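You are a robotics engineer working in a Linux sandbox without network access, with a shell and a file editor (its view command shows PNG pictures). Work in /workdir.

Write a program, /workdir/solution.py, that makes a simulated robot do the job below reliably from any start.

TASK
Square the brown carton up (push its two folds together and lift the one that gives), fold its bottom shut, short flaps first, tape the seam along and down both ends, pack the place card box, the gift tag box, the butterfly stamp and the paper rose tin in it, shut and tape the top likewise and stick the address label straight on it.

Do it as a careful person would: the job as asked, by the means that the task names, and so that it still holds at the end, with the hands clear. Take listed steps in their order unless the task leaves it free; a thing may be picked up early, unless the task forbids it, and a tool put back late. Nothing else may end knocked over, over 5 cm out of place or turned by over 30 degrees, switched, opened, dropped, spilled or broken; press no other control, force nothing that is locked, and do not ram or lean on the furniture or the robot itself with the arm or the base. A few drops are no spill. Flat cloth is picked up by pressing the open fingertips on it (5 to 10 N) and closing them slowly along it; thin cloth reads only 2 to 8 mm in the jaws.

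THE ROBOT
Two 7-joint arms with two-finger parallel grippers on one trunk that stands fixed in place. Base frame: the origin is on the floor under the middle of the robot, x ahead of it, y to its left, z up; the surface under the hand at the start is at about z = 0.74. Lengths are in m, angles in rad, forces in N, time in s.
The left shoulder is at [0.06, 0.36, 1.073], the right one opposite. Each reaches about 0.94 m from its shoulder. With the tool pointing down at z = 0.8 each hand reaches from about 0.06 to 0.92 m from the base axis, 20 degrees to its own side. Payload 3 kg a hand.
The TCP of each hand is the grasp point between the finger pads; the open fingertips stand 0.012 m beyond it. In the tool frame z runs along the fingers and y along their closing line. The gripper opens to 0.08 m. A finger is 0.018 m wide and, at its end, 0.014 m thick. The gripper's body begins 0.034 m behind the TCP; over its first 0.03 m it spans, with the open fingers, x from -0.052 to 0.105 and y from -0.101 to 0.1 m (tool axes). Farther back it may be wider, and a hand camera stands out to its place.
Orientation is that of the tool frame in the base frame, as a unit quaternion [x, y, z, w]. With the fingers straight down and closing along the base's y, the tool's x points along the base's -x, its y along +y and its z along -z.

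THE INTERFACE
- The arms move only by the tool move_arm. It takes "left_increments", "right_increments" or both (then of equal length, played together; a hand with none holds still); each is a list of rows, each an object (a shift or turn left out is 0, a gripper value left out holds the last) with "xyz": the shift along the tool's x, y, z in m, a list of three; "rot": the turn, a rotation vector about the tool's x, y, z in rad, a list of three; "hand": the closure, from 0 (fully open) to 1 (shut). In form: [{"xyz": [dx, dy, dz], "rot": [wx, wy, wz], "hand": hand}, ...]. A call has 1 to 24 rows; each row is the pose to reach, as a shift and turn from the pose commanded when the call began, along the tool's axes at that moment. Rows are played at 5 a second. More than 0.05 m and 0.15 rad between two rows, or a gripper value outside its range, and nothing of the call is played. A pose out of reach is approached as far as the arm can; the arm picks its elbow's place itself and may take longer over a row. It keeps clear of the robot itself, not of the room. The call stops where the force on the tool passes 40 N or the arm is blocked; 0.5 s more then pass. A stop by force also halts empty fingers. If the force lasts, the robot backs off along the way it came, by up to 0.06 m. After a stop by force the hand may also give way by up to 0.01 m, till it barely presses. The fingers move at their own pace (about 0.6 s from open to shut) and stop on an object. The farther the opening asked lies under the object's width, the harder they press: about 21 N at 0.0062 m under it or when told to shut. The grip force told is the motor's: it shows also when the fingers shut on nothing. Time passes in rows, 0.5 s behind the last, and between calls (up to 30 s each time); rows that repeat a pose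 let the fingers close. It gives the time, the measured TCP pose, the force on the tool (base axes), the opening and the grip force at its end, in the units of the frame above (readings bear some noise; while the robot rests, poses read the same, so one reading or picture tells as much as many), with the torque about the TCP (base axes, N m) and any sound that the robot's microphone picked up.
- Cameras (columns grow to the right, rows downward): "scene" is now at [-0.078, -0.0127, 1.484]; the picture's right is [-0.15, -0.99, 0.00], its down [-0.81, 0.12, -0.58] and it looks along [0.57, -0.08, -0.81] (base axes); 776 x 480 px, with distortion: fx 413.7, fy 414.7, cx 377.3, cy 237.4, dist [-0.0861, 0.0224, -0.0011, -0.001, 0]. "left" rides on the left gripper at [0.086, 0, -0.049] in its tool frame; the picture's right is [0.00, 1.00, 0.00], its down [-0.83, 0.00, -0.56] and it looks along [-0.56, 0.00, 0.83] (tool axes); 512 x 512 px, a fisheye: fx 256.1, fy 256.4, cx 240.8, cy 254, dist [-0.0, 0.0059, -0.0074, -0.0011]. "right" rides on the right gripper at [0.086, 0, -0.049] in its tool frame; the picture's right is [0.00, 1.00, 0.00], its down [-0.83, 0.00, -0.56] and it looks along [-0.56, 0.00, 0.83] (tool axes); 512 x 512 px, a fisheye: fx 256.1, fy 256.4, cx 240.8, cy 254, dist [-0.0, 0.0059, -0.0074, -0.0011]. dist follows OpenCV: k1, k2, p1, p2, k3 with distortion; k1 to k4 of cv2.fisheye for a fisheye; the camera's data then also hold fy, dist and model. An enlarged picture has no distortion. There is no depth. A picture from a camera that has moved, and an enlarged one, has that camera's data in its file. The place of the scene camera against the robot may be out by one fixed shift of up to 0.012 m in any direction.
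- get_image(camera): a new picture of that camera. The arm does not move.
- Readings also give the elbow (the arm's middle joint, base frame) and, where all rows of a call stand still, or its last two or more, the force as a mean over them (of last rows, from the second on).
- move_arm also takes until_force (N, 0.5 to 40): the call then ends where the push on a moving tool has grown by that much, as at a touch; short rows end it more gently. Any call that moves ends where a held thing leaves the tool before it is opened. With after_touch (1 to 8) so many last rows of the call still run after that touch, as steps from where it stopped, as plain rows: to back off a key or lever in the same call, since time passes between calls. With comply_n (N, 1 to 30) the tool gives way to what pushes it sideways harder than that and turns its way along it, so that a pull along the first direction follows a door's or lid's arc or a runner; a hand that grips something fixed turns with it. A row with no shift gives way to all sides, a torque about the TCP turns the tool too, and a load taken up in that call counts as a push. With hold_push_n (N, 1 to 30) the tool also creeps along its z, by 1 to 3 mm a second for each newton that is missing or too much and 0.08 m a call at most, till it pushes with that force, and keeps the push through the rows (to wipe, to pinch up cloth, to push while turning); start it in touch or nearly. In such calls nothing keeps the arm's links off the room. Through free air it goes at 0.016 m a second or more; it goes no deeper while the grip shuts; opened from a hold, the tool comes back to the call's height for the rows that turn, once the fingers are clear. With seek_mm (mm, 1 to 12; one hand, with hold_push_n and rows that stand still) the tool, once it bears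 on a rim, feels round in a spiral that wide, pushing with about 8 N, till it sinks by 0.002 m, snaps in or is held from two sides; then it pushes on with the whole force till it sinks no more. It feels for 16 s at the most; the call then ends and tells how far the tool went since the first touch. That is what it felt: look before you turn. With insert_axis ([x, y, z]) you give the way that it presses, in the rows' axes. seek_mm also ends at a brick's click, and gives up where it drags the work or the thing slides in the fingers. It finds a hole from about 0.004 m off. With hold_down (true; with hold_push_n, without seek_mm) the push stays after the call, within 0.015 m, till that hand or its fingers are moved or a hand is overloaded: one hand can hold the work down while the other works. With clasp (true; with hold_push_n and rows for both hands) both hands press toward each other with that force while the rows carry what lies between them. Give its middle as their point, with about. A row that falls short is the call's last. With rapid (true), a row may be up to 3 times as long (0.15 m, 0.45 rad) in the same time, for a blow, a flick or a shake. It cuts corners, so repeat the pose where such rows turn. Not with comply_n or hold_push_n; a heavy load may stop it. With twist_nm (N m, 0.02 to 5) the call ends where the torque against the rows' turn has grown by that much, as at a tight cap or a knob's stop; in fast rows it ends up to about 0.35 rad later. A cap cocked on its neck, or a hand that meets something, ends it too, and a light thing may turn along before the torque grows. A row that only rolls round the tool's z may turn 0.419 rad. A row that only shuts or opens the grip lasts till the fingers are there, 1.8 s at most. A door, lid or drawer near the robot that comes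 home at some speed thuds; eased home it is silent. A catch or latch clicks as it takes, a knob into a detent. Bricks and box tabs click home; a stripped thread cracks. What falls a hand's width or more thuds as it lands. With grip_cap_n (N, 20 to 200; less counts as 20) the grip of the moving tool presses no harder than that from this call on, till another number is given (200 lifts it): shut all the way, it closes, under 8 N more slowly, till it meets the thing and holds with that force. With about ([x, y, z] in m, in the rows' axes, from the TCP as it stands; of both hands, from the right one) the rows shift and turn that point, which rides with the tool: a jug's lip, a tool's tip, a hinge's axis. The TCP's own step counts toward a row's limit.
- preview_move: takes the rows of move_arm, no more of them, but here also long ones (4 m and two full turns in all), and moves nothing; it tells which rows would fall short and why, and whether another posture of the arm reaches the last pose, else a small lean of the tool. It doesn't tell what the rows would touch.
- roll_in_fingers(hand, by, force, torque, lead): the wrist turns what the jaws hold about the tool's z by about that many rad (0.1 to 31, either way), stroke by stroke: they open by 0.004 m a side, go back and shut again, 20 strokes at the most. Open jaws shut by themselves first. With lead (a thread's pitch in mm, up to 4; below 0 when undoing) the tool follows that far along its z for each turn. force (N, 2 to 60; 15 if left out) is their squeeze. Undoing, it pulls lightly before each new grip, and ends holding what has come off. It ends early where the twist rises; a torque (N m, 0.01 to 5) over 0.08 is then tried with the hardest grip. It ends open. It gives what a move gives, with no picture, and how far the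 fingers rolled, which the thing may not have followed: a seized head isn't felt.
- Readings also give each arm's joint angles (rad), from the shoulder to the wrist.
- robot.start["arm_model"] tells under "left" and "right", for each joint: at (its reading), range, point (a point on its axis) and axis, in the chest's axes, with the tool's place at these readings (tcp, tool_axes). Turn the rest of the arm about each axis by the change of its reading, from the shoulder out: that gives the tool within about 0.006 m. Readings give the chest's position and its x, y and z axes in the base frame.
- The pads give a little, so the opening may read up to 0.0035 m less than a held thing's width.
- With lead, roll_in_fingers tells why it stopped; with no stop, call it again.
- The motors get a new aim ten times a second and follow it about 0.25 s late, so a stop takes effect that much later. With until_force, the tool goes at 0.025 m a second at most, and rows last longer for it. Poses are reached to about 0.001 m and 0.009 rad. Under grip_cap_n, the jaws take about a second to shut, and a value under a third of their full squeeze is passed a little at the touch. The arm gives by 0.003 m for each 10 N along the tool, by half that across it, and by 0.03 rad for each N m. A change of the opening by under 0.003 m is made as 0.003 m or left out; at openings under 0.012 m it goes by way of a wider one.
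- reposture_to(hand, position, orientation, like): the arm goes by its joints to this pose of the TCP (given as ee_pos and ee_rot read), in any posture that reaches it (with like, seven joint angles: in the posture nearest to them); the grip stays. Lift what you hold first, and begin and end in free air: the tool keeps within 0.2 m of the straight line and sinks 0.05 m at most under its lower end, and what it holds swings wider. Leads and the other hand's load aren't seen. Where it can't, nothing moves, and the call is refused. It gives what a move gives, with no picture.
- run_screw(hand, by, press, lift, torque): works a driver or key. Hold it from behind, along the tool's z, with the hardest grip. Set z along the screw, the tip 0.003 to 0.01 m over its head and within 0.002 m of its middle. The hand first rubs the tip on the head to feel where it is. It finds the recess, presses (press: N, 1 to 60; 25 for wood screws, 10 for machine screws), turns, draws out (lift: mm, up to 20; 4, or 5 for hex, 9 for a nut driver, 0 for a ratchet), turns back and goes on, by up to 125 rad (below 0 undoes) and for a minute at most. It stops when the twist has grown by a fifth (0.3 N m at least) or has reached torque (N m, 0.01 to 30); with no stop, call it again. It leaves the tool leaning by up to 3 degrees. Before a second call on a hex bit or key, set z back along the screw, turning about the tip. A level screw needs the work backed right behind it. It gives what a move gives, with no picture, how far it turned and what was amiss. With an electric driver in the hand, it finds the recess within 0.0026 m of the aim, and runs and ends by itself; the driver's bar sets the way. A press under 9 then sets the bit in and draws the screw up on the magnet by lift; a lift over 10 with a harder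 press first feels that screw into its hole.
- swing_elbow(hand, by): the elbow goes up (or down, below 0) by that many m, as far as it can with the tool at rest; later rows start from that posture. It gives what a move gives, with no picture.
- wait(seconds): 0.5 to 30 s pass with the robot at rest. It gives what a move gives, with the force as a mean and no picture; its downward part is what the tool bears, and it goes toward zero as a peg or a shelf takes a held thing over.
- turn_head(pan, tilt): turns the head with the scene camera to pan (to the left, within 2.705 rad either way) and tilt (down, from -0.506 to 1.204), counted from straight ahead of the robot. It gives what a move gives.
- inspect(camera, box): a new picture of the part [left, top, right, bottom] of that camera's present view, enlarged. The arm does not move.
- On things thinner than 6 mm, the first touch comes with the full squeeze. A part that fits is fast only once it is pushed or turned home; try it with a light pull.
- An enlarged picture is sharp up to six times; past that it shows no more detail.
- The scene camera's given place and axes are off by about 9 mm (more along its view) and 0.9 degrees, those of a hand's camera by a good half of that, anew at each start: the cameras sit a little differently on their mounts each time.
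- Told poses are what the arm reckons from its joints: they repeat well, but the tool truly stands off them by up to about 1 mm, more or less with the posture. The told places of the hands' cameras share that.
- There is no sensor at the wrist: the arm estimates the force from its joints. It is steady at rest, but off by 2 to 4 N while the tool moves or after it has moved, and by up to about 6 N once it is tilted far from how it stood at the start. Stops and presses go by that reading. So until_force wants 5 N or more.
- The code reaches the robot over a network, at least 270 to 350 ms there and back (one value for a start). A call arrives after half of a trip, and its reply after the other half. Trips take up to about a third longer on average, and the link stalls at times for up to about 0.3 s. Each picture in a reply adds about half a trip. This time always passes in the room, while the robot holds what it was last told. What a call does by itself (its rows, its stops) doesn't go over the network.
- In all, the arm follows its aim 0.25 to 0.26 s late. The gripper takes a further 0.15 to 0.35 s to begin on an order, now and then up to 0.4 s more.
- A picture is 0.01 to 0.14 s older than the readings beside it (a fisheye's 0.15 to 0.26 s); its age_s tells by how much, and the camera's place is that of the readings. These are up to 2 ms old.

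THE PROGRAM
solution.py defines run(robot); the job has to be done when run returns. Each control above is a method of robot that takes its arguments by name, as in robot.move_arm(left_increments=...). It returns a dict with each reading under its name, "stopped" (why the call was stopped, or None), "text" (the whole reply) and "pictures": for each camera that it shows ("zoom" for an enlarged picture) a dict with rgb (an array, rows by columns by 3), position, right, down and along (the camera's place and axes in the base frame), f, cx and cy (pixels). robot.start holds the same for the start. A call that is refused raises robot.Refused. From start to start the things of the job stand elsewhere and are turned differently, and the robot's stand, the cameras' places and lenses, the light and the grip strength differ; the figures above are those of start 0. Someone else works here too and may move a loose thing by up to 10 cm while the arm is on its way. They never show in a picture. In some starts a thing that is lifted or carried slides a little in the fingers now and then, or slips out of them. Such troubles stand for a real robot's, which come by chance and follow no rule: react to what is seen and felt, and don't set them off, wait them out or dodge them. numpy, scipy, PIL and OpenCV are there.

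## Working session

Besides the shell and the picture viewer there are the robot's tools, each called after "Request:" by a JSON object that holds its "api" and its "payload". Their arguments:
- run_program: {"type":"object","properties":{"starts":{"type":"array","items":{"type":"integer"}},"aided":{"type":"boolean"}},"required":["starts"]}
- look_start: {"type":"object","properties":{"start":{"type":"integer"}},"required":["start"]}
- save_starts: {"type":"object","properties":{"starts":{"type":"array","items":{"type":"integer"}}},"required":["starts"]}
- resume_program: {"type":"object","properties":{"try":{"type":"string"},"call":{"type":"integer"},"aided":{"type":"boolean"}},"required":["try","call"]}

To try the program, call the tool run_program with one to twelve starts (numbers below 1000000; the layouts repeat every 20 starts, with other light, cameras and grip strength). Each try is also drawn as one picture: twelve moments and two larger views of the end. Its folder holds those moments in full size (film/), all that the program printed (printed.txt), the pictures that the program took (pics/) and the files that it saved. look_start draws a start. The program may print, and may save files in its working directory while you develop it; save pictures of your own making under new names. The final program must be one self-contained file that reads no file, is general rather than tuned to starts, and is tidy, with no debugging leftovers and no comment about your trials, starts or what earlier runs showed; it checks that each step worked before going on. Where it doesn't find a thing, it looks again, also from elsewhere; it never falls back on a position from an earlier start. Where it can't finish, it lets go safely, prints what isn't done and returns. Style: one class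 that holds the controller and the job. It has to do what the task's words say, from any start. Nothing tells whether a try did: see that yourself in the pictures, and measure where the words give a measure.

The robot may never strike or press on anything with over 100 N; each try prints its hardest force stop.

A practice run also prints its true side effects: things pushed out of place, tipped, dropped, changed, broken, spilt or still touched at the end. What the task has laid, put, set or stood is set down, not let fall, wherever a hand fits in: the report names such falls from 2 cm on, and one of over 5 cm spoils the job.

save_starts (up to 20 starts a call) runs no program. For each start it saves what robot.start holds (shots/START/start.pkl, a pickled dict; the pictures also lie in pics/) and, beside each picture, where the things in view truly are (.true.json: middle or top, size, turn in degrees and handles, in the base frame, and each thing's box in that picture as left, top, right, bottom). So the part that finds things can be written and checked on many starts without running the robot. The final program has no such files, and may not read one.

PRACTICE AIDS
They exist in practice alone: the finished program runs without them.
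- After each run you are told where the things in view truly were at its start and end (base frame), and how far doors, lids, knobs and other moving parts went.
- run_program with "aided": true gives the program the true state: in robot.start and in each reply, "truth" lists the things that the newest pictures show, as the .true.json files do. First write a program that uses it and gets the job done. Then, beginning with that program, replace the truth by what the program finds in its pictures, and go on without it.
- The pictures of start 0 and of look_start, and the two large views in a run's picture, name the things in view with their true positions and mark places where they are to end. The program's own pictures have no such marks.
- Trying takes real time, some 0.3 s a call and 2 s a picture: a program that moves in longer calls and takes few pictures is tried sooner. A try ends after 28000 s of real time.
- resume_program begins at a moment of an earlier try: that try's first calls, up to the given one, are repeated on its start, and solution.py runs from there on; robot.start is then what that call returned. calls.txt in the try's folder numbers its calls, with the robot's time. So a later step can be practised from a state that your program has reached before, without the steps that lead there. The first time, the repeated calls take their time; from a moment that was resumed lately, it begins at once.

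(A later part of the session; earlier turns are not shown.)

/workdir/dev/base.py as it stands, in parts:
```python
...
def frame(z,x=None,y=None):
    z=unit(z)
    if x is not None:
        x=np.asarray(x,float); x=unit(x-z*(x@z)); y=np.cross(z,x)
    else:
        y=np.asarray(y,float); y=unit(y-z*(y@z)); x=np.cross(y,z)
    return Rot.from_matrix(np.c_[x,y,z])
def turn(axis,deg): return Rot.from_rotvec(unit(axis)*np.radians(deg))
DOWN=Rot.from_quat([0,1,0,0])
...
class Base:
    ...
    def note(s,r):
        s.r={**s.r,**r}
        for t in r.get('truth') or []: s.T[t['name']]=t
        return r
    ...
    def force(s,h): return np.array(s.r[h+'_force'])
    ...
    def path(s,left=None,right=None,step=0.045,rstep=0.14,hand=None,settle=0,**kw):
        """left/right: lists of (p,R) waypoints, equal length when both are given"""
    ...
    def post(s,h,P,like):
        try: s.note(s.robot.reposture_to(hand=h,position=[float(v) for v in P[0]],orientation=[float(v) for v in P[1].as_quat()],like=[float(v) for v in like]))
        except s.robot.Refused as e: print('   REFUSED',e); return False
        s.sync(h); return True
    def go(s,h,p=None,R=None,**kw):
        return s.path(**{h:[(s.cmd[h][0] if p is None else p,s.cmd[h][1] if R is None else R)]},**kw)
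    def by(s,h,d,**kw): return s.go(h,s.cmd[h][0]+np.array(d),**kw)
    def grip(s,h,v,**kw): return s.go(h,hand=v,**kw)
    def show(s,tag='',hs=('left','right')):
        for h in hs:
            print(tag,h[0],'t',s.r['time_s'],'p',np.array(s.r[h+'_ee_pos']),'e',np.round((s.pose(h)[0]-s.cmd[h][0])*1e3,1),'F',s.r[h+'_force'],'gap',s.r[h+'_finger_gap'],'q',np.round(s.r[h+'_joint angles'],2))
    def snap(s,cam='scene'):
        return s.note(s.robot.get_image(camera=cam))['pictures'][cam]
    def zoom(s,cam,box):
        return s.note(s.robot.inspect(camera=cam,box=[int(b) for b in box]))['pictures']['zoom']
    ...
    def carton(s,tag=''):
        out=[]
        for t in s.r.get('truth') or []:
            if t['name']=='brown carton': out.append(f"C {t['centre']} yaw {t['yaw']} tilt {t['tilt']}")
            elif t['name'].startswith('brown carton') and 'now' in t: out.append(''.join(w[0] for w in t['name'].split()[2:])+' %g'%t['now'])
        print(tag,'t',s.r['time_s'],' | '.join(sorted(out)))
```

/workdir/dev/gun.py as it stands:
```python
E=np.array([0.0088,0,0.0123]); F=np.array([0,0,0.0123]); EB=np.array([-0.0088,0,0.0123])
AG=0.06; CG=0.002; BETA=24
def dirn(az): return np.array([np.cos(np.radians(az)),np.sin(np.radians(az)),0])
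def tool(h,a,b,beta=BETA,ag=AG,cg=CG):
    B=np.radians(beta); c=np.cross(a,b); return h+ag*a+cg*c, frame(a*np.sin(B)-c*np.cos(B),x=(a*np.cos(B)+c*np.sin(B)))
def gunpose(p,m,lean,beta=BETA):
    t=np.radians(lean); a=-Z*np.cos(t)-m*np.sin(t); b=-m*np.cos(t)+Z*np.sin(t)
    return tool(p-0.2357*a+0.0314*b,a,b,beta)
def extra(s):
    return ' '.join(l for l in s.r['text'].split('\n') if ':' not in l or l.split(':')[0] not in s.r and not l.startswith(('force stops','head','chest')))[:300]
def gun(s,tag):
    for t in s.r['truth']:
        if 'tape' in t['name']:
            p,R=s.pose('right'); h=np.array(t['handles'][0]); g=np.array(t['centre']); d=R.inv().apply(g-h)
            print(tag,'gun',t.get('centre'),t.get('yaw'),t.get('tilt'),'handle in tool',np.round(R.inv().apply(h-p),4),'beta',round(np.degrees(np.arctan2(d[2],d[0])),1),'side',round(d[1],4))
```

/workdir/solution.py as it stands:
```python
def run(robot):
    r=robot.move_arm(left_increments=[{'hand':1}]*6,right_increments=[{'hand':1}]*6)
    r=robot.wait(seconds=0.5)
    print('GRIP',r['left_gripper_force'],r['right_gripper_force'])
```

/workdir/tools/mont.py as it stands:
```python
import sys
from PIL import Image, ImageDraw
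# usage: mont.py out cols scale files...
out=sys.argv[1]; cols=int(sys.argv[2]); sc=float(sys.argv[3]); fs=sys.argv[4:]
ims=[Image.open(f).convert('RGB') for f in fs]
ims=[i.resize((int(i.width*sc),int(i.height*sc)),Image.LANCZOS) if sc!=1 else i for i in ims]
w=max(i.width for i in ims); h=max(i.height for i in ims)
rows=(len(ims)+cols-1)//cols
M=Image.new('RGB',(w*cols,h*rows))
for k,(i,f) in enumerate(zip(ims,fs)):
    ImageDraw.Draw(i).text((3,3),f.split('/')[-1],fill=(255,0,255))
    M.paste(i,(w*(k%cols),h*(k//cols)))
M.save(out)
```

```bash
cd /workdir; cat dev/e16.py; echo ------; cat dev/e19.py; echo -----; cat tools/aik.py; echo ----; cat tools/p2.py
```

```text
def main(robot):
    s=Base(robot)
    def rep(tag): print(tag,'L',s.force('left'),'R',s.force('right'),s.r['right_finger_gap'],extra(s),end=''); s.carton()
    def H(side,C,az,d,t=86):
        u=dirn(az); v=np.cross(u,Z); R=turn(v,-side*t)*frame(-Z,x=-side*u)
        return (np.array(C)+side*u*(0.113+d)-R.apply(E),R)
    def both(*a): return dict(left=[H(1,*a)],right=[H(-1,*a)])
    C=np.array([0.5075,0.052,0.885])
    s.path(**both(C+Z*0.13,90,0.06),hand=0.5)
    s.path(**both(C,90,0.02)); s.path(**both(C,90,-0.003),step=0.004); rep('clasp')
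    s.path(**both(C+Z*0.012,90,-0.003),step=0.006)
    C2=np.array([0.54,0.05,0.885]); W=[both(C+(C2-C)*k/7+Z*0.012,90+5*k,-0.003) for k in range(1,8)]
    s.path(left=[w['left'][0] for w in W],right=[w['right'][0] for w in W])
    s.path(**both(C2,125,-0.003),step=0.004); s.show(); s.path(**both(C2,125,0.015),step=0.006); s.path(**both(C2+Z*0.2,125,0.05))
    s.path(left=[(np.array([0.5,0.25,1.1]),DOWN)],right=[(np.array([0.5,-0.3,1.05]),DOWN)])
    s.snap(); rep('yawed'); s.show()
    p,R=tool(np.array([0.436,-0.309,0.769]),X,Y,15)
    s.go('right',p+Z*0.05,R,hand=0.4); s.go('right',p,step=0.01); s.show()
    s.grip('right',1,settle=3); s.snap(); gun(s,'gripped'); rep('g')
    for k in range(6):
        s.by('right',[0,0,0.025],step=0.008); gun(s,k)
    s.note(robot.wait(seconds=5)); gun(s,'wait')
    s.snap('right'); s.show()
------
def main(robot):
    s=Base(robot)
    def rep(tag): print(tag,'L',s.force('left'),'R',s.force('right'),s.r['right_finger_gap'],extra(s),end=''); s.carton()
    C=np.array([0.54,0.051,0.92]); m=dirn(125)
    p,R=tool(np.array([0.5,-0.33,1.17]),X,Y,15)
    s.go('right',p,R)
    P=gunpose(C-m*0.22+Z*0.03,m,0,46)
    s.path(right=[(p+[0.04,0,0],turn(Z,100)*R),(p+[0.1,0.05,0],turn(Z,200)*R),P]); s.show(); s.snap(); gun(s,'up')
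    RL=turn(np.cross(m,Z),-15)*frame(-Z,x=m)
    s.go('left',C+m*0.07+Z*0.12,RL,hand=0.3)
    s.go('left',C+m*0.07+Z*0.065)
    s.go('left',C+m*0.07+Z*0.02,step=0.01)
    s.go('left',C+m*0.07+Z*0.007,step=0.004); rep('hold'); s.show()
    def G(d,z,l,**k): s.path(right=[gunpose(C+m*d+Z*z,m,l,46)],**k); rep((d,z,l))
    G(-0.14,-0.06,0); s.snap(); gun(s,'near')
    for d in (-0.127,-0.124,-0.122,-0.120): G(d,-0.06,0,step=0.004)
    s.zoom('scene',[330,150,500,280]); s.snap('right')
    for z in (-0.05,-0.03,-0.01,0.0): G(-0.120,z,0,step=0.006)
    s.zoom('scene',[330,150,500,280]); s.snap('right')
    G(-0.117,0.007,0,step=0.003); G(-0.11,0.0085,0,step=0.003); G(-0.09,0.0085,3,step=0.005); G(-0.07,0.0085,6,step=0.005)
    s.zoom('scene',[330,150,500,280]); s.snap('right'); s.show(); gun(s,''); print([t['name'] for t in s.r['truth']]); print(s.r['text'])
-----
import numpy as np
from scipy.spatial.transform import Rotation as Rot
LIM=np.array([[-2.86,2.86],[-1.73,1.73],[-2.86,2.86],[0.10,3.04],[-2.86,2.86],[-0.58,3.12],[-3.65,2.08]])
Q7=np.arange(-3.65,2.08,0.03)
def postures(side,p,R,q7=Q7):
    """side=+1 left, -1 right. returns q (n,7), elbow, wrist"""
    S=np.array([0.06,0.36*side,1.073]); Rm=R.as_matrix(); sg=-side
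    c,s=np.cos(sg*q7)[:,None],np.sin(sg*q7)[:,None]
    x6=Rm[:,0]*c-Rm[:,1]*s; y6=Rm[:,0]*s+Rm[:,1]*c; z6=Rm[:,2]
    D=p-0.207*z6+0.088*x6-S; d2=(D*D).sum(1)
    a,b=np.hypot(0.0825,0.316),np.hypot(0.0825,0.384); off=np.arctan2(0.0825,0.316)+np.arctan2(0.0825,0.384)
    with np.errstate(invalid='ignore'):
        q4=off+np.arccos((d2-a*a-b*b)/(2*a*b))
        fx=0.0825*np.cos(q4)-0.316*np.sin(q4)-0.0825; fz=0.0825*np.sin(q4)+0.316*np.cos(q4)+0.384
        A,B=-(D*x6).sum(1),D@z6; mid=np.arctan2(A,B); dl=np.arccos(fz/np.hypot(A,B))
    out=[]
    for q6 in (mid+dl,mid-dl):
        q6=(q6+1.87)%(2*np.pi)-1.87
        z5=z6*np.cos(q6)[:,None]-x6*np.sin(q6)[:,None]; x4=(D-fz[:,None]*z5)/fx[:,None]; y4=np.cross(z5,x4)
        q5=np.arctan2(-(y6*x4).sum(1),(y6*y4).sum(1))
        z3=z5*np.cos(q4)[:,None]-x4*np.sin(q4)[:,None]; x3=np.cross(y4,z3)
        for f in (1,-1):
            q2=f*np.arccos(np.clip(z3[:,2],-1,1)); q1=np.arctan2(f*z3[:,1],f*z3[:,0]); q3=np.arctan2(f*y4[:,2],-f*x3[:,2])
            out.append(np.c_[sg*q1,q2,sg*q3,q4,sg*q5,q6,q7,S+0.316*z3+0.0825*x3,S+D])
    o=np.vstack(out); o=o[np.isfinite(o).all(1)]
    m=margin(o[:,:7]); o=o[m>0]
    return o[:,:7],o[:,7:10],o[:,10:]
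def margin(q): return np.minimum(q-LIM[:,0],LIM[:,1]-q).min(-1)
def plan(side,P,jump=0.5,zmin=0.95,q0=None):
    """max-min margin path"""
    prev=None; hist=[]
    for p,R in P:
        q,e,w=postures(side,p,R); k=(e[:,2]>zmin)&(side*e[:,1]>0.12); q=q[k]; e=e[k]
        if len(q)==0: return -1,None
        m=margin(q)
        if prev is None:
            val=m if q0 is None else np.where(np.abs(q-q0).max(1)<jump,m,-0.5); arg=None
        else:
            D=np.abs(q[:,None]-prev[0][None]); V=np.where(D.max(2)<jump,np.minimum(prev[1][None],m[:,None])-1e-3*(D**2).sum(2),-0.5); arg=V.argmax(1); val=V.max(1)
        prev=(q,val); hist.append((q,arg,e))
    i=prev[1].argmax(); best=prev[1][i]; Q=[]
    for q,arg,e in hist[::-1]:
        Q.append(np.r_[q[i],e[i]]); i=arg[i] if arg is not None else None
    return best,np.array(Q[::-1])
def dense(P,step=0.03,rstep=0.12):
    out=[P[0]]
    for (p0,R0),(p,R) in zip(P,P[1:]):
        rv=(R0.inv()*R).as_rotvec(); n=max(1,int(np.ceil(max(np.linalg.norm(p-p0)/step,np.linalg.norm(rv)/rstep))))
        out+=[(p0+(p-p0)*k/n,R0*Rot.from_rotvec(rv*k/n)) for k in range(1,n+1)]
    return out
if __name__=='__main__':
    from kin import ARM
    np.set_printoptions(precision=3,suppress=True)
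    for h,sd in (('left',1),('right',-1)):
        q=np.array([-0.33,0.84,1.04,1.64,-0.37,1.48,0.82]); p,R,P,A=ARM[h].fk(q); print(postures(sd,p,Rot.from_matrix(R),q[6:]),P[3])
    print(ARM['left'].lim,ARM['right'].lim)
----
import sys; sys.path.insert(0,'/workdir/tools')
exec(open('/workdir/dev/base.py').read()); exec(open('/workdir/dev/gun.py').read())
from aik import *
def stroke(C,m):
    G=lambda d,z,l: gunpose(C+m*d+Z*z,m,l)
    return [G(-0.01,0.06,30),G(-0.01,0.01,30),G(0.11,0.01,45),G(0.125,0,78),G(0.12,-0.05,78),G(0.13,-0.05,40),G(0.2,0.05,40)]
if __name__=='__main__':
  for xs,ys,gx,gy in ((0.38,-0.04,0.31,-0.29),(0.44,0.15,0.35,-0.15),(0.52,0.03,0.436,-0.265),(0.6,0.0,0.56,-0.3)):
    p,R=tool(np.array([gx,gy,0.769]),X,Y)
    b,Q=plan(-1,[(p,R)]); print('pick',round(b,2),np.round(Q[0],2))
    for top in (0.845,0.92):
      for az in (225,240,255,270):
        P=stroke(np.array([xs,ys,top]),dirn(az)); D=dense(P); b,Q=plan(-1,D)
        b2,Q2=plan(-1,dense([(p,R),(p+Z*0.3,R)]+P))
        print(xs,ys,top,az,round(b,2),round(b2,2),'' if Q is None else np.round(Q[1,:7],2),'' if Q is None else np.round(Q[-14],2),'' if Q2 is None else np.round(Q2[0,:7],2))
```

```bash
cd /workdir; python3 tools/p2.py 2>&1 | cut -c1-200; cat dev/e15.py; cat dev/e13.py; cat dev/e14.py
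```

```text
pick 0.28 [-0.64  0.32  0.68  2.76 -2.57  0.35 -0.62  0.22 -0.42  1.35]
0.38 -0.04 0.845 225 -1 -1   
0.38 -0.04 0.845 240 0.22 -0.5 [-1.22  1.36  1.65  2.47 -0.15  1.13 -2.09] [-2.15  1.5   1.15  2.77 -0.46  1.55 -3.17 -0.05 -0.67  1.06] [ 2.55 -0.31 -2.5   2.75 -2.58  0.34 -0.59]
0.38 -0.04 0.845 255 0.28 -0.5 [-1.05  1.2   1.6   2.26 -0.03  1.42 -2.3 ] [-1.73  1.43  1.24  2.43 -0.3   1.72 -3.29  0.09 -0.68  1.09] [ 2.55 -0.31 -2.5   2.75 -2.58  0.34 -0.59]
0.38 -0.04 0.845 270 0.24 -0.5 [-0.85  1.03  1.49  2.04  0.04  1.7  -2.51] [-1.36  1.44  1.27  2.06 -0.28  1.98 -3.35  0.2  -0.65  1.09] [ 2.55 -0.31 -2.5   2.75 -2.58  0.34 -0.59]
0.38 -0.04 0.92 225 -1 -1   
0.38 -0.04 0.92 240 0.2 -0.5 [-1.29  1.1   1.83  2.42  0.19  1.21 -2.21] [-2.23  1.5   1.37  2.83 -0.26  1.59 -3.08 -0.07 -0.66  1.08] [ 2.55 -0.31 -2.5   2.75 -2.58  0.34 -0.59]
0.38 -0.04 0.92 255 0.35 -0.5 [-1.14  0.77  1.69  2.18  0.36  1.57 -2.51] [-1.79  1.36  1.42  2.48 -0.13  1.76 -3.23  0.07 -0.68  1.13] [ 2.55 -0.31 -2.5   2.75 -2.58  0.34 -0.59]
0.38 -0.04 0.92 270 0.31 -0.5 [-0.89  1.    1.61  1.97  0.13  1.78 -2.42] [-1.41  1.39  1.4   2.1  -0.14  2.02 -3.26  0.19 -0.66  1.12] [ 2.55 -0.31 -2.5   2.75 -2.58  0.34 -0.59]
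pick 0.58 [ 0.83  0.4  -0.34  2.46 -2.27  0.1  -0.35  0.21 -0.23  1.33]
0.44 0.15 0.845 225 0.08 0.08 [ 2.48 -1.33 -1.59  2.23 -0.23  0.6  -1.88] [ 1.71 -1.63 -2.27  2.96 -0.78  0.38 -2.9   0.16 -0.66  1.  ] [ 2.21 -1.06 -1.95  2.66 -2.13  1.04 -1.22]
0.44 0.15 0.845 240 0.29 0.28 [-0.55  1.04  1.43  2.01  0.23  0.99 -2.3 ] [-1.35  1.4   1.2   2.72 -0.11  0.84 -3.29  0.2  -0.65  1.1 ] [-0.93  1.06  1.19  2.66 -2.13  1.04 -1.22]
0.44 0.15 0.845 255 0.29 0.28 [-0.34  0.94  1.24  1.73  0.3   1.38 -2.45] [-1.16  1.41  1.24  2.33 -0.1   1.29 -3.29  0.26 -0.62  1.1 ] [-0.93  1.06  1.19  2.66 -2.13  1.04 -1.22]
0.44 0.15 0.845 270 0.25 0.25 [-0.11  1.01  1.11  1.39  0.22  1.74 -2.51] [-0.86  1.43  1.24  1.87 -0.1   1.71 -3.32  0.32 -0.55  1.09] [-0.93  1.06  1.19  2.66 -2.13  1.04 -1.22]
0.44 0.15 0.92 225 0.01 0.01 [-0.65  1.45  1.71  2.17 -0.44  0.72 -1.61] [-1.52  1.7   1.03  3.03 -0.9   0.45 -2.6   0.15 -0.66  0.99] [-0.93  1.06  1.19  2.66 -2.13  1.04 -1.22]
0.44 0.15 0.92 240 0.27 0.27 [-0.57  0.77  1.45  1.94  0.5   1.13 -2.36] [-1.41  1.19  1.47  2.77  0.26  0.9  -3.38  0.19 -0.64  1.18] [-0.93  1.06  1.19  2.66 -2.13  1.04 -1.22]
0.44 0.15 0.92 255 0.36 0.28 [-0.39  0.93  1.36  1.67  0.3   1.45 -2.33] [-1.22  1.33  1.4   2.38  0.03  1.32 -3.23  0.24 -0.62  1.14] [-0.93  1.06  1.19  2.66 -2.13  1.04 -1.22]
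0.44 0.15 0.92 270 0.33 0.28 [-0.03  0.84  0.98  1.3   0.42  1.87 -2.51] [-0.91  1.33  1.34  1.92  0.01  1.74 -3.26  0.32 -0.56  1.13] [-0.93  1.06  1.19  2.66 -2.13  1.04 -1.22]
pick 0.62 [-0.38  0.48  0.44  2.42 -2.22  0.23 -0.98  0.27 -0.41  1.32]
0.52 0.03 0.845 225 0.22 0.22 [-0.91  1.16  1.53  2.16  0.07  0.9  -2.18] [-1.78  1.51  1.11  2.82 -0.36  0.88 -3.14  0.07 -0.69  1.06] [-1.14  0.93  1.08  2.53 -2.13  0.73 -1.49]
0.52 0.03 0.845 240 0.3 0.3 [-0.74  1.    1.38  1.9   0.21  1.28 -2.39] [-1.53  1.39  1.23  2.46 -0.13  1.27 -3.29  0.15 -0.67  1.1 ] [-1.14  0.93  1.08  2.53 -2.13  0.73 -1.49]
0.52 0.03 0.845 255 0.27 0.27 [-0.51  0.97  1.2   1.61  0.22  1.64 -2.51] [-1.23  1.41  1.25  2.03 -0.12  1.66 -3.32  0.24 -0.63  1.1 ] [-1.14  0.93  1.08  2.53 -2.13  0.73 -1.49]
0.52 0.03 0.845 270 0.21 0.21 [-0.16  0.94  0.89  1.25  0.27  2.01 -2.69] [-0.86  1.46  1.23  1.49 -0.15  2.08 -3.38  0.33 -0.55  1.08] [-1.14  0.93  1.08  2.53 -2.13  0.73 -1.49]
0.52 0.03 0.92 225 0.16 0.16 [-0.96  0.73  1.56  2.08  0.55  1.08 -2.39] [-1.8   1.1   1.53  2.88  0.35  0.93 -3.47  0.08 -0.65  1.21] [-1.14  0.93  1.08  2.53 -2.13  0.73 -1.49]
0.52 0.03 0.92 240 0.36 0.36 [-0.78  0.99  1.51  1.85  0.22  1.35 -2.27] [-1.59  1.32  1.41  2.51  0.01  1.3  -3.23  0.13 -0.67  1.14] [-1.14  0.93  1.08  2.53 -2.13  0.73 -1.49]
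0.52 0.03 0.92 255 0.33 0.33 [-0.51  0.87  1.24  1.54  0.31  1.74 -2.45] [-1.29  1.36  1.38  2.07 -0.03  1.69 -3.23  0.22 -0.64  1.12] [-1.14  0.93  1.08  2.53 -2.13  0.73 -1.49]
0.52 0.03 0.92 270 0.3 0.3 [-0.15  0.88  0.9   1.15  0.35  2.12 -2.6 ] [-0.9   1.38  1.31  1.54 -0.05  2.1  -3.29  0.32 -0.56  1.11] [-1.14  0.93  1.08  2.53 -2.13  0.73 -1.49]
pick 0.89 [-0.72  0.78  0.69  2.15 -1.81  0.36 -1.67  0.3  -0.5   1.25]
0.6 0.0 0.845 225 0.29 0.29 [-0.79  0.99  1.35  1.87  0.28  1.13 -2.36] [-1.61  1.4   1.22  2.58 -0.08  0.97 -3.29  0.13 -0.68  1.1 ] [-0.88  0.89  0.86  2.16 -1.86  0.5  -1.73]
0.6 0.0 0.845 240 0.27 0.27 [-0.55  0.95  1.14  1.57  0.3   1.52 -2.48] [-1.38  1.42  1.25  2.17 -0.09  1.42 -3.29  0.2  -0.66  1.09] [-0.88  0.89  0.86  2.16 -1.86  0.5  -1.73]
0.6 0.0 0.845 255 0.24 0.24 [-0.27  1.02  0.94  1.17  0.28  1.91 -2.57] [-1.05  1.43  1.22  1.66 -0.09  1.85 -3.35  0.28 -0.6   1.09] [-0.88  0.89  0.86  2.16 -1.86  0.5  -1.73]
0.6 0.0 0.845 270 -1 -1   
0.6 0.0 0.92 225 0.36 0.36 [-0.83  0.93  1.45  1.82  0.32  1.2  -2.27] [-1.68  1.33  1.42  2.63  0.07  1.   -3.23  0.11 -0.68  1.14] [-0.88  0.89  0.86  2.16 -1.86  0.5  -1.73]
0.6 0.0 0.92 240 0.36 0.36 [-0.58  0.89  1.21  1.5   0.35  1.6  -2.39] [-1.44  1.34  1.38  2.21  0.03  1.44 -3.23  0.18 -0.66  1.13] [-0.88  0.89  0.86  2.16 -1.86  0.5  -1.73]
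0.6 0.0 0.92 255 0.32 0.32 [-0.22  0.92  0.87  1.07  0.41  2.02 -2.51] [-1.1   1.36  1.32  1.71  0.    1.87 -3.26  0.27 -0.6   1.12] [-0.88  0.89  0.86  2.16 -1.86  0.5  -1.73]
0.6 0.0 0.92 270 -1 -1   
E=np.array([0.0088,0,0.0123]); F=np.array([0,0,0.0123]); EB=np.array([-0.0088,0,0.0123])
def main(robot):
    s=Base(robot)
    def rep(tag): print(tag,'L',s.force('left'),'R',s.force('right'),end=''); s.carton()
    u=Y; v=X; C=np.array([0.508,0.052,0.913])
    def Hl(side,dv,dz,t):
        R=turn(u,side*t)*DOWN
        return (C+side*v*(0.076+dv)+Z*(dz+0.004)-R.apply(F),R)
    def bl(dv,dz,t): return dict(left=[Hl(1,dv,dz,t)],right=[Hl(-1,dv,dz,t)])
    s.path(left=[(np.array([0.6,0.25,1.1]),DOWN)],right=[(np.array([0.45,-0.2,1.1]),DOWN)],hand=0.6)
    s.path(**bl(0.04,0.13,30)); s.snap()
    s.path(**bl(0.016,0.055,30)); rep('start')
    for a in (10,20,30,45,60,75,85,92,97):
        A=np.radians(a); r=0.055-0.018*a/90; d=0.003+0.0088*abs(np.cos(A+np.radians(30)))
        s.path(**bl(-r*np.sin(A)+d*np.cos(A),r*np.cos(A)+d*np.sin(A),30),step=0.005); rep(a)
        if abs(s.force('left')[0])>20: break
    s.snap(); s.show()
    s.path(**bl(-0.025,0.05,30),step=0.01); rep('up')
    s.path(**bl(0.04,0.15,30)); s.snap(); rep('off')
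    s.path(left=[(np.array([0.55,0.2,1.1]),DOWN)],right=[(np.array([0.45,-0.25,1.1]),DOWN)],hand=0.6)
    s.snap(); rep('off')
def main(robot):
    s=Base(robot)
    def rep(tag): print(tag,'L',s.force('left'),'R',s.force('right'),end=''); s.carton()
    u=Y; v=X; C=np.array([0.508,0.053,0.913])
    def H(side,a,r,t,d=0):
        A=np.radians(a); R=turn(v,-side*t)*DOWN
        n=side*u*np.cos(A)+Z*np.sin(A); w=-side*u*np.sin(A)+Z*np.cos(A)
        edges=[np.array([0,-side*y,0.0123]) for y in (0.04,0.054)]
        e=min(edges,key=lambda e:R.apply(e)@n); mid=np.mean(edges,0)
        return (C+side*u*0.11+w*r+n*(0.003+d+R.apply(mid-e)@n)-R.apply(mid),R)
    def both(*a): return dict(left=[H(1,*a)],right=[H(-1,*a)])
    s.path(**both(0,0.15,30,0.04),hand=0); s.snap(); s.show()
    s.path(**both(0,0.055,30,0.008)); rep('start')
    for a in (10,30,45,60,75,90,100,110,120,128,135,140):
        s.path(**both(a,0.055-0.017*min(a,120)/120,30),step=0.006); rep(a)
    s.snap(); s.show()
    for a in (120,100,85,70):
        s.path(**both(a,0.038,30),step=0.006); rep(a)
    s.path(**both(0,0.15,30,0.04)); s.snap(); rep('off')
E=np.array([0.0088,0,0.0123]); F=np.array([0,0,0.0123]); EB=np.array([-0.0088,0,0.0123])
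def main(robot):
    s=Base(robot)
    def rep(tag): print(tag,'L',s.force('left'),'R',s.force('right'),end=''); s.carton()
    u=Y; v=X; C=np.array([0.508,0.053,0.913])
    def Hl(side,dv,dz,t):
        R=turn(u,side*t)*DOWN
        return (C+side*v*(0.076+dv)+Z*(dz+0.004)-R.apply(F),R)
    def bl(dv,dz,t): return dict(left=[Hl(1,dv,dz,t)],right=[Hl(-1,dv,dz,t)])
    s.path(left=[(np.array([0.6,0.25,1.1]),DOWN)],right=[(np.array([0.45,-0.2,1.1]),DOWN)],hand=0.6)
    s.path(**bl(0.04,0.13,30)); s.snap()
    s.path(**bl(0.016,0.055,30)); rep('start')
    for a in (5,10,14,18,22):
        A=np.radians(a); r=0.055-0.015*a/90; d=0.003+0.0088*abs(np.cos(A+np.radians(30)))
        s.path(**bl(-r*np.sin(A)+d*np.cos(A),r*np.cos(A)+d*np.sin(A),30),step=0.005); rep(a)
        if abs(s.force('left')[0])>20: break
    s.path(**bl(0.016,0.055,30)); rep('back')
    s.path(**bl(0.04,0.13,30))
    s.path(left=[(np.array([0.6,0.25,1.1]),DOWN)],right=[(np.array([0.45,-0.2,1.1]),DOWN)],hand=0)
    def H(side,a,r,t,d=0):
        A=np.radians(a); R=turn(v,-side*t)*DOWN
        n=side*u*np.cos(A)+Z*np.sin(A); w=-side*u*np.sin(A)+Z*np.cos(A)
        edges=[np.array([0,-side*y,0.0123]) for y in (0.04,0.054)]
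        e=min(edges,key=lambda e:R.apply(e)@n); mid=np.mean(edges,0)
        return (C+side*u*0.11+w*r+n*(0.003+d+R.apply(mid-e)@n)-R.apply(mid),R)
    def both(*a): return dict(left=[H(1,*a)],right=[H(-1,*a)])
    s.path(**both(0,0.15,30,0.04),hand=0); s.path(**both(65,0.04,30))
    for a in (90,110,125,140,145,150,155,160,165,170):
        s.path(**both(a,0.038,min(30,165-a)),step=0.006); rep(a)
        if abs(s.force('left')[1])>20: break
    s.snap(); s.show()
    for a in (140,120,100,85,70):
        s.path(**both(a,0.038,min(30,165-a)),step=0.006); rep(a)
    s.path(**both(0,0.15,30,0.04)); s.snap(); rep('off')
```

```bash
cd /workdir; cat > dev/e26.py <<'EOF'
def main(robot):
    s=Base(robot)
    def rep(tag): print(tag,'L',s.force('left'),'R',s.force('right'),s.r['right_finger_gap'],s.r['right_gripper_force'],extra(s),end=''); s.carton()
    def H(side,C,az,d,t=86):
        u=dirn(az); v=np.cross(u,Z); R=turn(v,-side*t)*frame(-Z,x=-side*u)
        return (np.array(C)+side*u*(0.113+d)-R.apply(E),R)
    def both(*a): return dict(left=[H(1,*a)],right=[H(-1,*a)])
    C=np.array([0.5075,0.052,0.885])
    s.path(**both(C+Z*0.13,90,0.06),hand=0.5)
    s.path(**both(C,90,0.02)); s.path(**both(C,90,-0.003),step=0.004); rep('clasp')
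    s.path(**both(C+Z*0.012,90,-0.003),step=0.006)
    C2=np.array([0.52,0.05,0.885]); W=[both(C+(C2-C)*k/3+Z*0.012,90-5*k,-0.003) for k in range(1,4)]
    s.path(left=[w['left'][0] for w in W],right=[w['right'][0] for w in W])
    s.path(**both(C2,75,-0.003),step=0.004); s.show(); s.path(**both(C2,75,0.015),step=0.006); s.path(**both(C2+Z*0.2,75,0.05))
    s.path(left=[(np.array([0.5,0.25,1.1]),DOWN)],right=[(np.array([0.5,-0.3,1.05]),DOWN)])
    s.snap(); rep('yawed'); s.show()
    p,R=tool(np.array([0.436,-0.309,0.769]),X,Y,15)
    print(s.post('right',(p+Z*0.15,R),[-0.38,0.48,0.44,2.42,-2.22,0.23,-0.98])); s.show()
    s.go('right',p+Z*0.05,R,hand=0.4); s.go('right',p,step=0.01); s.show()
    s.grip('right',1,settle=5,grip_cap_n=20); s.snap(); gun(s,'gripped'); rep('g')
    for k in range(6):
        s.by('right',[0,0,0.025],step=0.008); gun(s,k)
    s.note(robot.wait(seconds=5)); gun(s,'wait'); rep('w')
    s.snap('right'); s.show()
EOF
cat dev/base.py dev/gun.py dev/e26.py > solution.py
```

```text
(no output)
```

Request:
{"api": "resume_program", "payload": {"try": "031_start7", "call": 109, "aided": true}}

```text
start 7: the program ran to its end; ended at 213 s after 23 calls; force stops 1, the hardest at 52 N; side effects: oc gun is still touched; picture: runs/046_start7/film.png
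truly, at the start (base frame, m): brown carton middle [0.51, 0.07, 0.742], turned -90.0 degrees; place card box middle [0.523, 0.368, 0.762], turned 101.0 degrees; brown carton inside top [0.465, 0.07, 0.818], turned -90.0 degrees; gift tag box middle [0.502, 0.46, 0.76], turned 101.0 degrees; butterfly stamp middle [0.653, 0.393, 0.759], turned 106.0 degrees; paper rose tin middle [0.635, 0.486, 0.762], turned 101.0 degrees; address label middle [0.544, -0.435, 0.815], turned -90.0 degrees; carton leaflet middle [0.83, -0.02, 0.873], turned -90.0 degrees; brown carton back top flap middle [0.599, -0.08, 0.751], turned to 0.0 degrees (shut 90.0, open 0.0); brown carton back wall middle [0.51, -0.08, 0.751], turned to 178.0 degrees (shut 90.0, open 0.0); red parcel tape gun middle [0.53, -0.29, 0.769], turned 0.0 degrees; order board middle [0.575, 0.426, 0.743], turned 101.0 degrees; brown carton front top flap middle [0.599, 0.07, 0.742], turned to 0.0 degrees (shut 90.0, open 0.0); brown carton back bottom flap middle [0.421, -0.08, 0.751], turned to 0.0 degrees (shut 90.0, open 0.0); brown carton left top flap middle [0.595, 0.105, 0.748], turned to 0.0 degrees (shut 90.0, open 0.0); brown carton left bottom flap middle [0.425, 0.105, 0.748], turned to 0.0 degrees (shut 90.0, open 0.0)
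truly, at the end (base frame, m): brown carton middle [0.446, 0.07, 0.866], turned -105.0 degrees; place card box middle [0.523, 0.368, 0.762], turned 101.0 degrees; brown carton inside top [0.52, 0.05, 0.911], turned -105.0 degrees; gift tag box middle [0.502, 0.46, 0.76], turned 101.0 degrees; butterfly stamp middle [0.653, 0.393, 0.759], turned 106.0 degrees; paper rose tin middle [0.635, 0.486, 0.762], turned 101.0 degrees; address label middle [0.544, -0.435, 0.815], turned -90.0 degrees; red parcel tape gun middle [0.526, -0.291, 0.901], turned 0.0 degrees; label feeder middle [0.57, -0.435, 0.777], turned -90.0 degrees; brown carton left bottom flap middle [0.54, 0.122, 0.91], turned to 95.4 degrees (shut 90.0, open 0.0); brown carton front bottom flap middle [0.472, 0.063, 0.944], turned to 44.2 degrees (shut 90.0, open 0.0); brown carton left wall middle [0.55, 0.158, 0.866], turned to 90.2 degrees (shut 90.0, open 0.0); brown carton right wall middle [0.491, -0.058, 0.866], turned to 90.2 degrees (shut 90.0, open 0.0); brown carton back bottom flap middle [0.569, 0.038, 0.944], turned to 44.4 degrees (shut 90.0, open 0.0); brown carton right top flap middle [0.491, -0.058, 0.782], turned to -0.0 degrees (shut 90.0, open 0.0); brown carton right bottom flap middle [0.501, -0.021, 0.912], turned to 92.1 degrees (shut 90.0, open 0.0)
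truly, parts that move: brown carton back top flap turns from 90 (shut) to 0 (open) degrees: 0 at the start, 0 to 1.2 on the way, 0.9 at the end; brown carton back wall turns from 90 (shut) to 0 (open) degrees: 178 at the start, 45 to 178 on the way, 89.8 at the end; brown carton front top flap turns from 90 (shut) to 0 (open) degrees: 0 at the start, 0 to 1.2 on the way, 0.8 at the end; brown carton back bottom flap turns from 90 (shut) to 0 (open) degrees: 0 at the start, 0 to 85.9 on the way, 44.4 at the end; brown carton left top flap turns from 90 (shut) to 0 (open) degrees: 0 at the start, 0 to 0 on the way, -0 at the end; brown carton left bottom flap turns from 90 (shut) to 0 (open) degrees: 0 at the start, 0 to 166.4 on the way, 95.4 at the end; brown carton left wall turns from 90 (shut) to 0 (open) degrees: 2 at the start, 2 to 135 on the way, 90.2 at the end; brown carton front bottom flap turns from 90 (shut) to 0 (open) degrees: 0 at the start, 0 to 85.9 on the way, 44.2 at the end
 e [-0.3 -3.   0.4] F [-5.7, -7.6, 2.3] gap 0.0403 q [ 1.04  0.54 -0.73  2.53  2.26  1.66  0.36]
yawed L [ 3.7 -2.  -1.7] R [-0.7  1.9  1.9] 0.0403 0.1 taken t 184.4 C [0.446, 0.07, 0.866] yaw -105.0 tilt 90 | bbf 44.4 | bw 89.8 | fbf 44.2 | lbf 95.4 | lw 90.2 | rbf 92.1 | rw 90.2
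 l t 184.4 p [0.5    0.2499 1.1008] e [ 0.  -0.1  0.8] F [3.7, -2.0, -1.7] gap 0.0403 q [-1.79  0.58  2.18  2.3  -0.49  1.24  0.64]
 r t 184.4 p [ 0.5002 -0.3002  1.0502] e [ 0.2 -0.2  0.2] F [-0.7, 1.9, 1.9] gap 0.0403 q [ 0.8  -0.36 -0.64  2.43 -0.25  1.01  0.32]
True
 l t 190.2 p [0.5001 0.2499 1.1006] e [ 0.1 -0.1  0.6] F [1.3, -1.7, -0.4] gap 0.0403 q [-1.79  0.58  2.17  2.3  -0.49  1.24  0.64]
 r t 190.2 p [ 0.4956 -0.3092  0.9213] e [0. 0. 0.] F [0.8, 0.5, -0.3] gap 0.0403 q [-1.66  0.85  1.66  2.63 -1.37  0.85 -2.11]
 l t 193.6 p [0.4999 0.2504 1.1007] e [-0.1  0.4  0.7] F [1.4, -1.9, -0.1] gap 0.0403 q [-1.79  0.58  2.17  2.3  -0.49  1.24  0.64]
 r t 193.6 p [ 0.4968 -0.31    0.7775] e [ 0.8 -1.   6.5] F [-2.6, -4.0, 23.4] gap 0.0483 q [-1.26  0.93  1.13  2.52 -1.86  0.77 -1.8 ]
gripped gun [0.53, -0.292, 0.769] 0.0 1 handle in tool [-0.0607 -0.     -0.008 ] beta 14.6 side -0.0184
g L [ 1.5 -1.8 -0.3] R [-1.4 -2.9 22.3] 0.0224 17.5 taken t 196.6 C [0.446, 0.07, 0.866] yaw -105.0 tilt 90 | bbf 44.4 | fbf 44.2 | lbf 95.4 | lw 90.2 | rbf 92.1 | rtf -0 | rw 90.2
0 gun [0.529, -0.291, 0.783] 0.0 5 handle in tool [-0.0594 -0.0001 -0.0137] beta 20.5 side -0.0176
1 gun [0.527, -0.291, 0.804] 0.0 14 handle in tool [-0.057  -0.0005 -0.0219] beta 29.2 side -0.0174
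2 gun [0.525, -0.291, 0.826] 0.0 19 handle in tool [-0.0545 -0.0004 -0.0269] beta 34.3 side -0.0172
3 gun [0.525, -0.292, 0.851] 0.0 19 handle in tool [-0.054   0.0001 -0.0267] beta 34.5 side -0.0172
4 gun [0.526, -0.292, 0.876] 0.0 19 handle in tool [-0.055  -0.0001 -0.026 ] beta 33.6 side -0.0171
5 gun [0.526, -0.291, 0.901] 0.0 19 handle in tool [-0.0549 -0.0006 -0.0266] beta 34.2 side -0.0171
wait gun [0.526, -0.291, 0.901] 0.0 19 handle in tool [-0.0549 -0.0006 -0.0267] beta 34.2 side -0.0171
w L [1.4 0.7 0.7] R [ 1.2  0.8 -3.8] 0.022 16.4  t 212.7 C [0.446, 0.07, 0.866] yaw -105.0 tilt 90 | bbf 44.4 | fbf 44.2 | lbf 95.4 | lw 90.2 | rbf 92.1 | rtf -0 | rw 90.2
 l t 212.7 p [0.5006 0.2501 1.1003] e [0.6 0.1 0.3] F [1.4, 0.7, 0.7] gap 0.0403 q [-1.79  0.58  2.17  2.3  -0.49  1.24  0.64]
 r t 212.7 p [ 0.4969 -0.3087  0.9204] e [ 0.9  0.3 -0.6] F [1.2, 0.8, -3.8] gap 0.022 q [-1.66  0.82  1.66  2.63 -1.35  0.81 -2.11]
```

```bash
cd /workdir; sed -i 's/^AG=0.06; CG=0.002; BETA=24/AG=0.0604; CG=0.0088; BETA=34.2/' dev/gun.py; cat > dev/e27.py <<'EOF'
def main(robot):
    s=Base(robot)
    def rep(tag): print(tag,'L',s.force('left'),'R',s.force('right'),s.r['right_finger_gap'],extra(s),end=''); s.carton()
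    C=np.array([0.52,0.05,0.92]); m=dirn(255)
    s.snap()
    RL=turn(np.cross(-m,Z),-25)*frame(-Z,x=-m)
    s.go('left',C-m*0.07+Z*0.12,RL,hand=0.3)
    s.go('left',C-m*0.07+Z*0.065)
    s.go('left',C-m*0.07+Z*0.02,step=0.01)
    s.go('left',C-m*0.07+Z*0.008,step=0.004); rep('hold'); s.show()
    s.by('right',[0,0,0.15])
    s.path(right=[gunpose(C+m*0.15+Z*0.08,m,45)]); s.show(); s.snap(); gun(s,'up')
    def G(d,z,l,**k): s.path(right=[gunpose(C+m*d+Z*z,m,l)],**k); rep((d,z,l))
    G(-0.01,0.04,30); s.snap(); gun(s,'near')
    for z in (0.018,0.014,0.011,0.008,0.005): G(-0.01,z,30,step=0.004)
    s.zoom('scene',[300,150,500,300]); s.snap('right'); gun(s,'')
    G(0.04,0.005,35,step=0.01); G(0.10,0.005,45,step=0.01);  s.zoom('scene',[300,150,500,300]); s.show(); gun(s,'')
EOF
cat dev/base.py dev/gun.py dev/e27.py > solution.py; tail -3 runs/046_start7/calls.txt
```

```text
130 206.9 s move_arm
131 212.7 s wait
132 213.0 s get_image
```

Request:
{"api": "resume_program", "payload": {"try": "046_start7", "call": 131, "aided": true}}

```text
start 7: the program ran to its end; ended at 242 s after 20 calls; force stops 0; side effects: carton back bottom is still touched; carton front bottom is still touched; oc gun is still touched; picture: runs/047_start7/film.png
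truly, at the start (base frame, m): brown carton middle [0.51, 0.07, 0.742], turned -90.0 degrees; place card box middle [0.523, 0.368, 0.762], turned 101.0 degrees; brown carton inside top [0.465, 0.07, 0.818], turned -90.0 degrees; gift tag box middle [0.502, 0.46, 0.76], turned 101.0 degrees; butterfly stamp middle [0.653, 0.393, 0.759], turned 106.0 degrees; paper rose tin middle [0.635, 0.486, 0.762], turned 101.0 degrees; address label middle [0.544, -0.435, 0.815], turned -90.0 degrees; carton leaflet middle [0.83, -0.02, 0.873], turned -90.0 degrees; brown carton back top flap middle [0.599, -0.08, 0.751], turned to 0.0 degrees (shut 90.0, open 0.0); brown carton back wall middle [0.51, -0.08, 0.751], turned to 178.0 degrees (shut 90.0, open 0.0); red parcel tape gun middle [0.53, -0.29, 0.769], turned 0.0 degrees; order board middle [0.575, 0.426, 0.743], turned 101.0 degrees; brown carton front top flap middle [0.599, 0.07, 0.742], turned to 0.0 degrees (shut 90.0, open 0.0); brown carton back bottom flap middle [0.421, -0.08, 0.751], turned to 0.0 degrees (shut 90.0, open 0.0); brown carton left top flap middle [0.595, 0.105, 0.748], turned to 0.0 degrees (shut 90.0, open 0.0); brown carton left bottom flap middle [0.425, 0.105, 0.748], turned to 0.0 degrees (shut 90.0, open 0.0)
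truly, at the end (base frame, m): brown carton middle [0.447, 0.07, 0.866], turned -105.0 degrees; place card box middle [0.523, 0.368, 0.762], turned 101.0 degrees; brown carton inside top [0.521, 0.05, 0.911], turned -105.0 degrees; gift tag box middle [0.502, 0.46, 0.76], turned 101.0 degrees; butterfly stamp middle [0.653, 0.393, 0.759], turned 106.0 degrees; paper rose tin middle [0.635, 0.486, 0.762], turned 101.0 degrees; address label middle [0.544, -0.435, 0.815], turned -90.0 degrees; brown carton left bottom flap middle [0.54, 0.122, 0.91], turned to 95.3 degrees (shut 90.0, open 0.0); red parcel tape gun middle [0.476, -0.11, 1.063], turned 75.0 degrees; brown carton left wall middle [0.55, 0.158, 0.866], turned to 90.1 degrees (shut 90.0, open 0.0); brown carton back bottom flap middle [0.558, 0.04, 0.917], turned to 90.6 degrees (shut 90.0, open 0.0); brown carton front bottom flap middle [0.484, 0.06, 0.917], turned to 90.6 degrees (shut 90.0, open 0.0); brown carton back wall middle [0.595, 0.03, 0.866], turned to 89.9 degrees (shut 90.0, open 0.0); brown carton right bottom flap middle [0.502, -0.021, 0.91], turned to 95.0 degrees (shut 90.0, open 0.0); brown carton left top flap middle [0.55, 0.158, 0.781], turned to -0.0 degrees (shut 90.0, open 0.0); brown carton back top flap middle [0.594, 0.031, 0.778], turned to 1.7 degrees (shut 90.0, open 0.0)
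truly, parts that move: brown carton back top flap turns from 90 (shut) to 0 (open) degrees: 0 at the start, 0 to 1.7 on the way, 1.7 at the end; brown carton back wall turns from 90 (shut) to 0 (open) degrees: 178 at the start, 89.5 to 178 on the way, 89.9 at the end; brown carton front top flap turns from 90 (shut) to 0 (open) degrees: 0 at the start, 0 to 0 on the way, 0 at the end; brown carton back bottom flap turns from 90 (shut) to 0 (open) degrees: 0 at the start, 0 to 90.7 on the way, 90.6 at the end; brown carton left top flap turns from 90 (shut) to 0 (open) degrees: 0 at the start, 0 to 0 on the way, -0 at the end; brown carton left bottom flap turns from 90 (shut) to 0 (open) degrees: 0 at the start, 0 to 95.4 on the way, 95.3 at the end; brown carton front bottom flap turns from 90 (shut) to 0 (open) degrees: 44.2 at the start, 44.2 to 90.6 on the way, 90.6 at the end; brown carton left wall turns from 90 (shut) to 0 (open) degrees: 88.6 at the start, 88.6 to 90.5 on the way, 90.1 at the end

 l t 226.7 p [0.5395 0.1178 0.9327] e [1.4 0.2 4.7] F [1.7, -0.2, 14.5] gap 0.0553 q [-1.03  1.06  1.45  2.24 -0.84  0.87 -0.92]
 r t 226.7 p [ 0.4634 -0.1952  1.1457] e [ 0.1  0.3 -0.5] F [-5.6, 2.1, -1.5] gap 0.022 q [-1.24  1.24  1.76  2.02 -0.04  1.62 -2.45]
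up gun [0.463, -0.158, 1.134] 75.0 90 handle in tool [-0.0551  0.0005 -0.026 ] beta 34.5 side -0.0177
(-0.01, 0.04, 30) L [ 1.7 -2.5 13.1] R [-4.6  0.5 -2. ] 0.022  t 229.0 C [0.447, 0.07, 0.866] yaw -105.0 tilt 90 | bbf 90.5 | btf 1.7 | bw 89.9 | fbf 90.5 | lbf 95.4 | ltf -0 | lw 90.1 | rbf 92.3
near gun [0.514, 0.032, 1.108] 76.0 90 handle in tool [-0.055  -0.0003 -0.0253] beta 34.4 side -0.0176
(-0.01, 0.018, 30) L [ 1.2 -2.7 13.4] R [-4.7  0.8 -1.5] 0.022  t 231.4 C [0.446, 0.07, 0.866] yaw -105.0 tilt 90 | bbf 90.5 | btf 1.3 | bw 89.9 | fbf 90.5 | lbf 95.3 | ltf -0 | lw 90.1 | rbf 92.3
(-0.01, 0.014, 30) L [ 1.3 -2.7 13.4] R [-5.1  0.7 -1.5] 0.022  t 232.5 C [0.446, 0.07, 0.866] yaw -105.0 tilt 90 | bbf 90.5 | btf 1.3 | bw 89.9 | fbf 90.5 | lbf 95.3 | ltf -0 | lw 90.1 | rbf 92.3
(-0.01, 0.011, 30) L [ 1.2 -2.7 13.2] R [-5.  1. -1.] 0.022  t 233.5 C [0.446, 0.07, 0.866] yaw -105.0 tilt 90 | bbf 90.5 | btf 1.3 | bw 89.9 | fbf 90.5 | lbf 95.3 | ltf -0 | lw 90.1 | rbf 92.3
(-0.01, 0.008, 30) L [ 1.6 -2.7 13. ] R [-5.1  0.5  5.1] 0.022  t 234.6 C [0.446, 0.07, 0.866] yaw -105.0 tilt 90 | bbf 90.5 | btf 1.2 | bw 89.9 | fbf 90.5 | lbf 95.3 | ltf -0 | lw 90.1 | rbf 92.3
(-0.01, 0.005, 30) L [ 1.8 -2.6 12.3] R [-6.  -1.  11.2] 0.022  t 235.6 C [0.446, 0.07, 0.866] yaw -105.0 tilt 90 | bbf 90.7 | btf 1.2 | bw 89.9 | fbf 90.6 | lbf 95.3 | ltf -0 | lw 90.1 | rbf 94.9
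 gun [0.515, 0.032, 1.077] 76.0 91 handle in tool [-0.0544 -0.0006 -0.0259] beta 34.3 side -0.0173
(0.04, 0.005, 35) L [ 1.  -2.2 12.7] R [-5.2  2.   5.5] 0.0224  t 238.7 C [0.446, 0.07, 0.866] yaw -105.0 tilt 90 | bbf 90.6 | btf 1.1 | bw 89.9 | fbf 90.6 | lbf 95.3 | ltf -0 | lw 90.1 | rbf 95
(0.1, 0.005, 45) L [ 1.3 -0.6 13.3] R [-5.   1.6  3.8] 0.0224  t 241.3 C [0.447, 0.07, 0.866] yaw -105.0 tilt 90 | bbf 90.6 | btf 1.7 | bw 89.9 | fbf 90.6 | lbf 95.3 | ltf -0 | lw 90.1 | rbf 95
 l t 241.3 p [0.5397 0.1176 0.9328] e [ 1.6 -0.   4.8] F [1.3, -0.6, 13.3] gap 0.0556 q [-1.03  1.06  1.45  2.24 -0.84  0.87 -0.92]
 r t 241.3 p [ 0.4758 -0.1476  1.0724] e [-0.5 -0.4  1.2] F [-5.0, 1.6, 3.8] gap 0.0224 q [-1.12  1.27  1.62  2.05 -0.1   1.47 -2.53]
 gun [0.476, -0.11, 1.063] 75.0 90 handle in tool [-0.0544  0.0014 -0.0267] beta 34.9 side -0.0198
```

```bash
cd /workdir; cat tools/out.sh; ls runs | tail -2; ls runs/$(ls runs | tail -1)/pics
```

```text
#!/bin/bash
cat $(ls -d /workdir/runs/* | tail -1)/printed.txt | cut -c1-${1:-260}
046_start7
047_start7
163_scene.json
163_scene.png
171_scene.json
171_scene.png
173_scene.json
173_scene.png
179_zoom.json
179_zoom.png
180_right.json
180_right.png
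183_zoom.json
183_zoom.png
```

```bash
cd /workdir; python3 tools/mont.py /tmp/m.png 2 0.7 runs/047_start7/pics/{173_scene,179_zoom,180_right,183_zoom}.png
```

```text
(no output)
```

View /tmp/m.png

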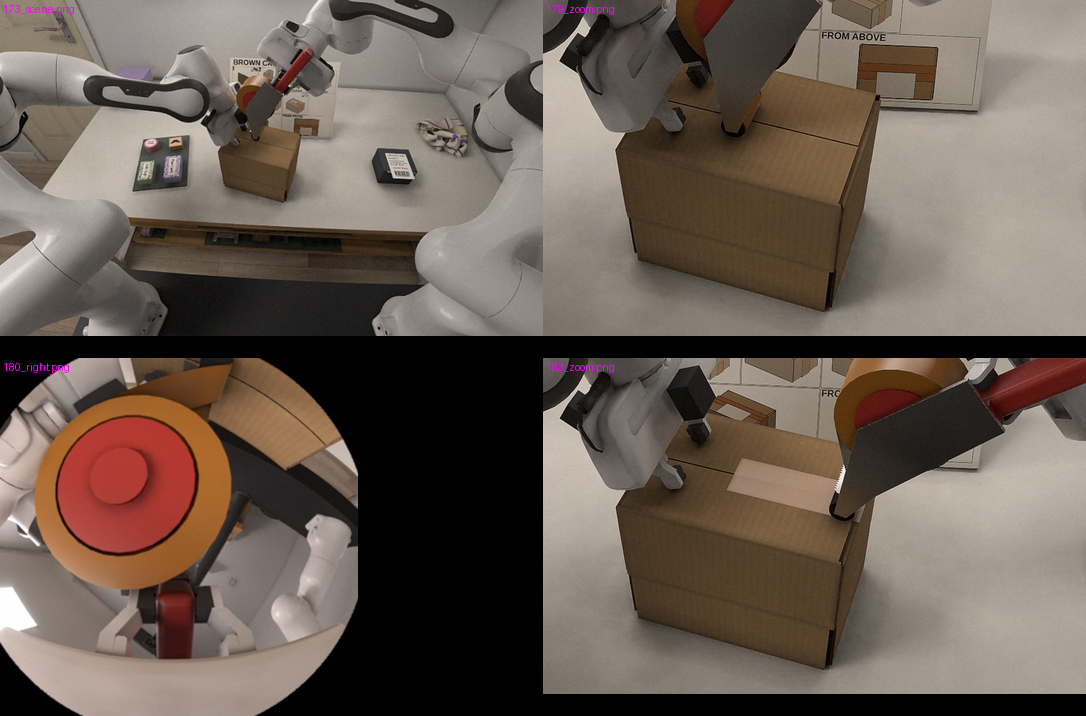

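```bash
cd /workdir; cat > dev/e28.py <<'EOF'
def main(robot):
    s=Base(robot)
    def rep(tag): print(tag,'L',s.force('left'),'R',s.force('right'),s.r['right_finger_gap'],extra(s),end=''); s.carton()
    C=np.array([0.52,0.05,0.92]); m=dirn(255)
    def G(d,z,l,**k): s.path(right=[gunpose(C+m*d+Z*z,m,l)],**k); rep((d,z,l))
    G(0.11,0.004,50,step=0.01); G(0.113,0.004,65); G(0.117,0.002,78); G(0.12,-0.003,80); 
    G(0.12,-0.015,80,step=0.005); s.zoom('scene',[300,150,500,300]); gun(s,'')
    G(0.12,-0.03,80,step=0.005); G(0.12,-0.055,80,step=0.005); s.zoom('scene',[300,150,500,300]); gun(s,''); s.show(); s.snap()
    G(0.128,-0.055,80,step=0.005);
    G(0.24,-0.0,70); s.zoom('scene',[300,150,500,300]); s.snap('right')
    s.by('left',[0,0,0.1],step=0.01); rep('off'); s.zoom('scene',[300,150,500,300])
    s.note(robot.wait(seconds=20)); rep('20s'); s.zoom('scene',[300,150,500,300])
EOF
cat dev/base.py dev/gun.py dev/e28.py > solution.py; tail -3 runs/047_start7/calls.txt
```

```text
149 238.7 s move_arm
150 241.3 s move_arm
151 241.6 s inspect
```

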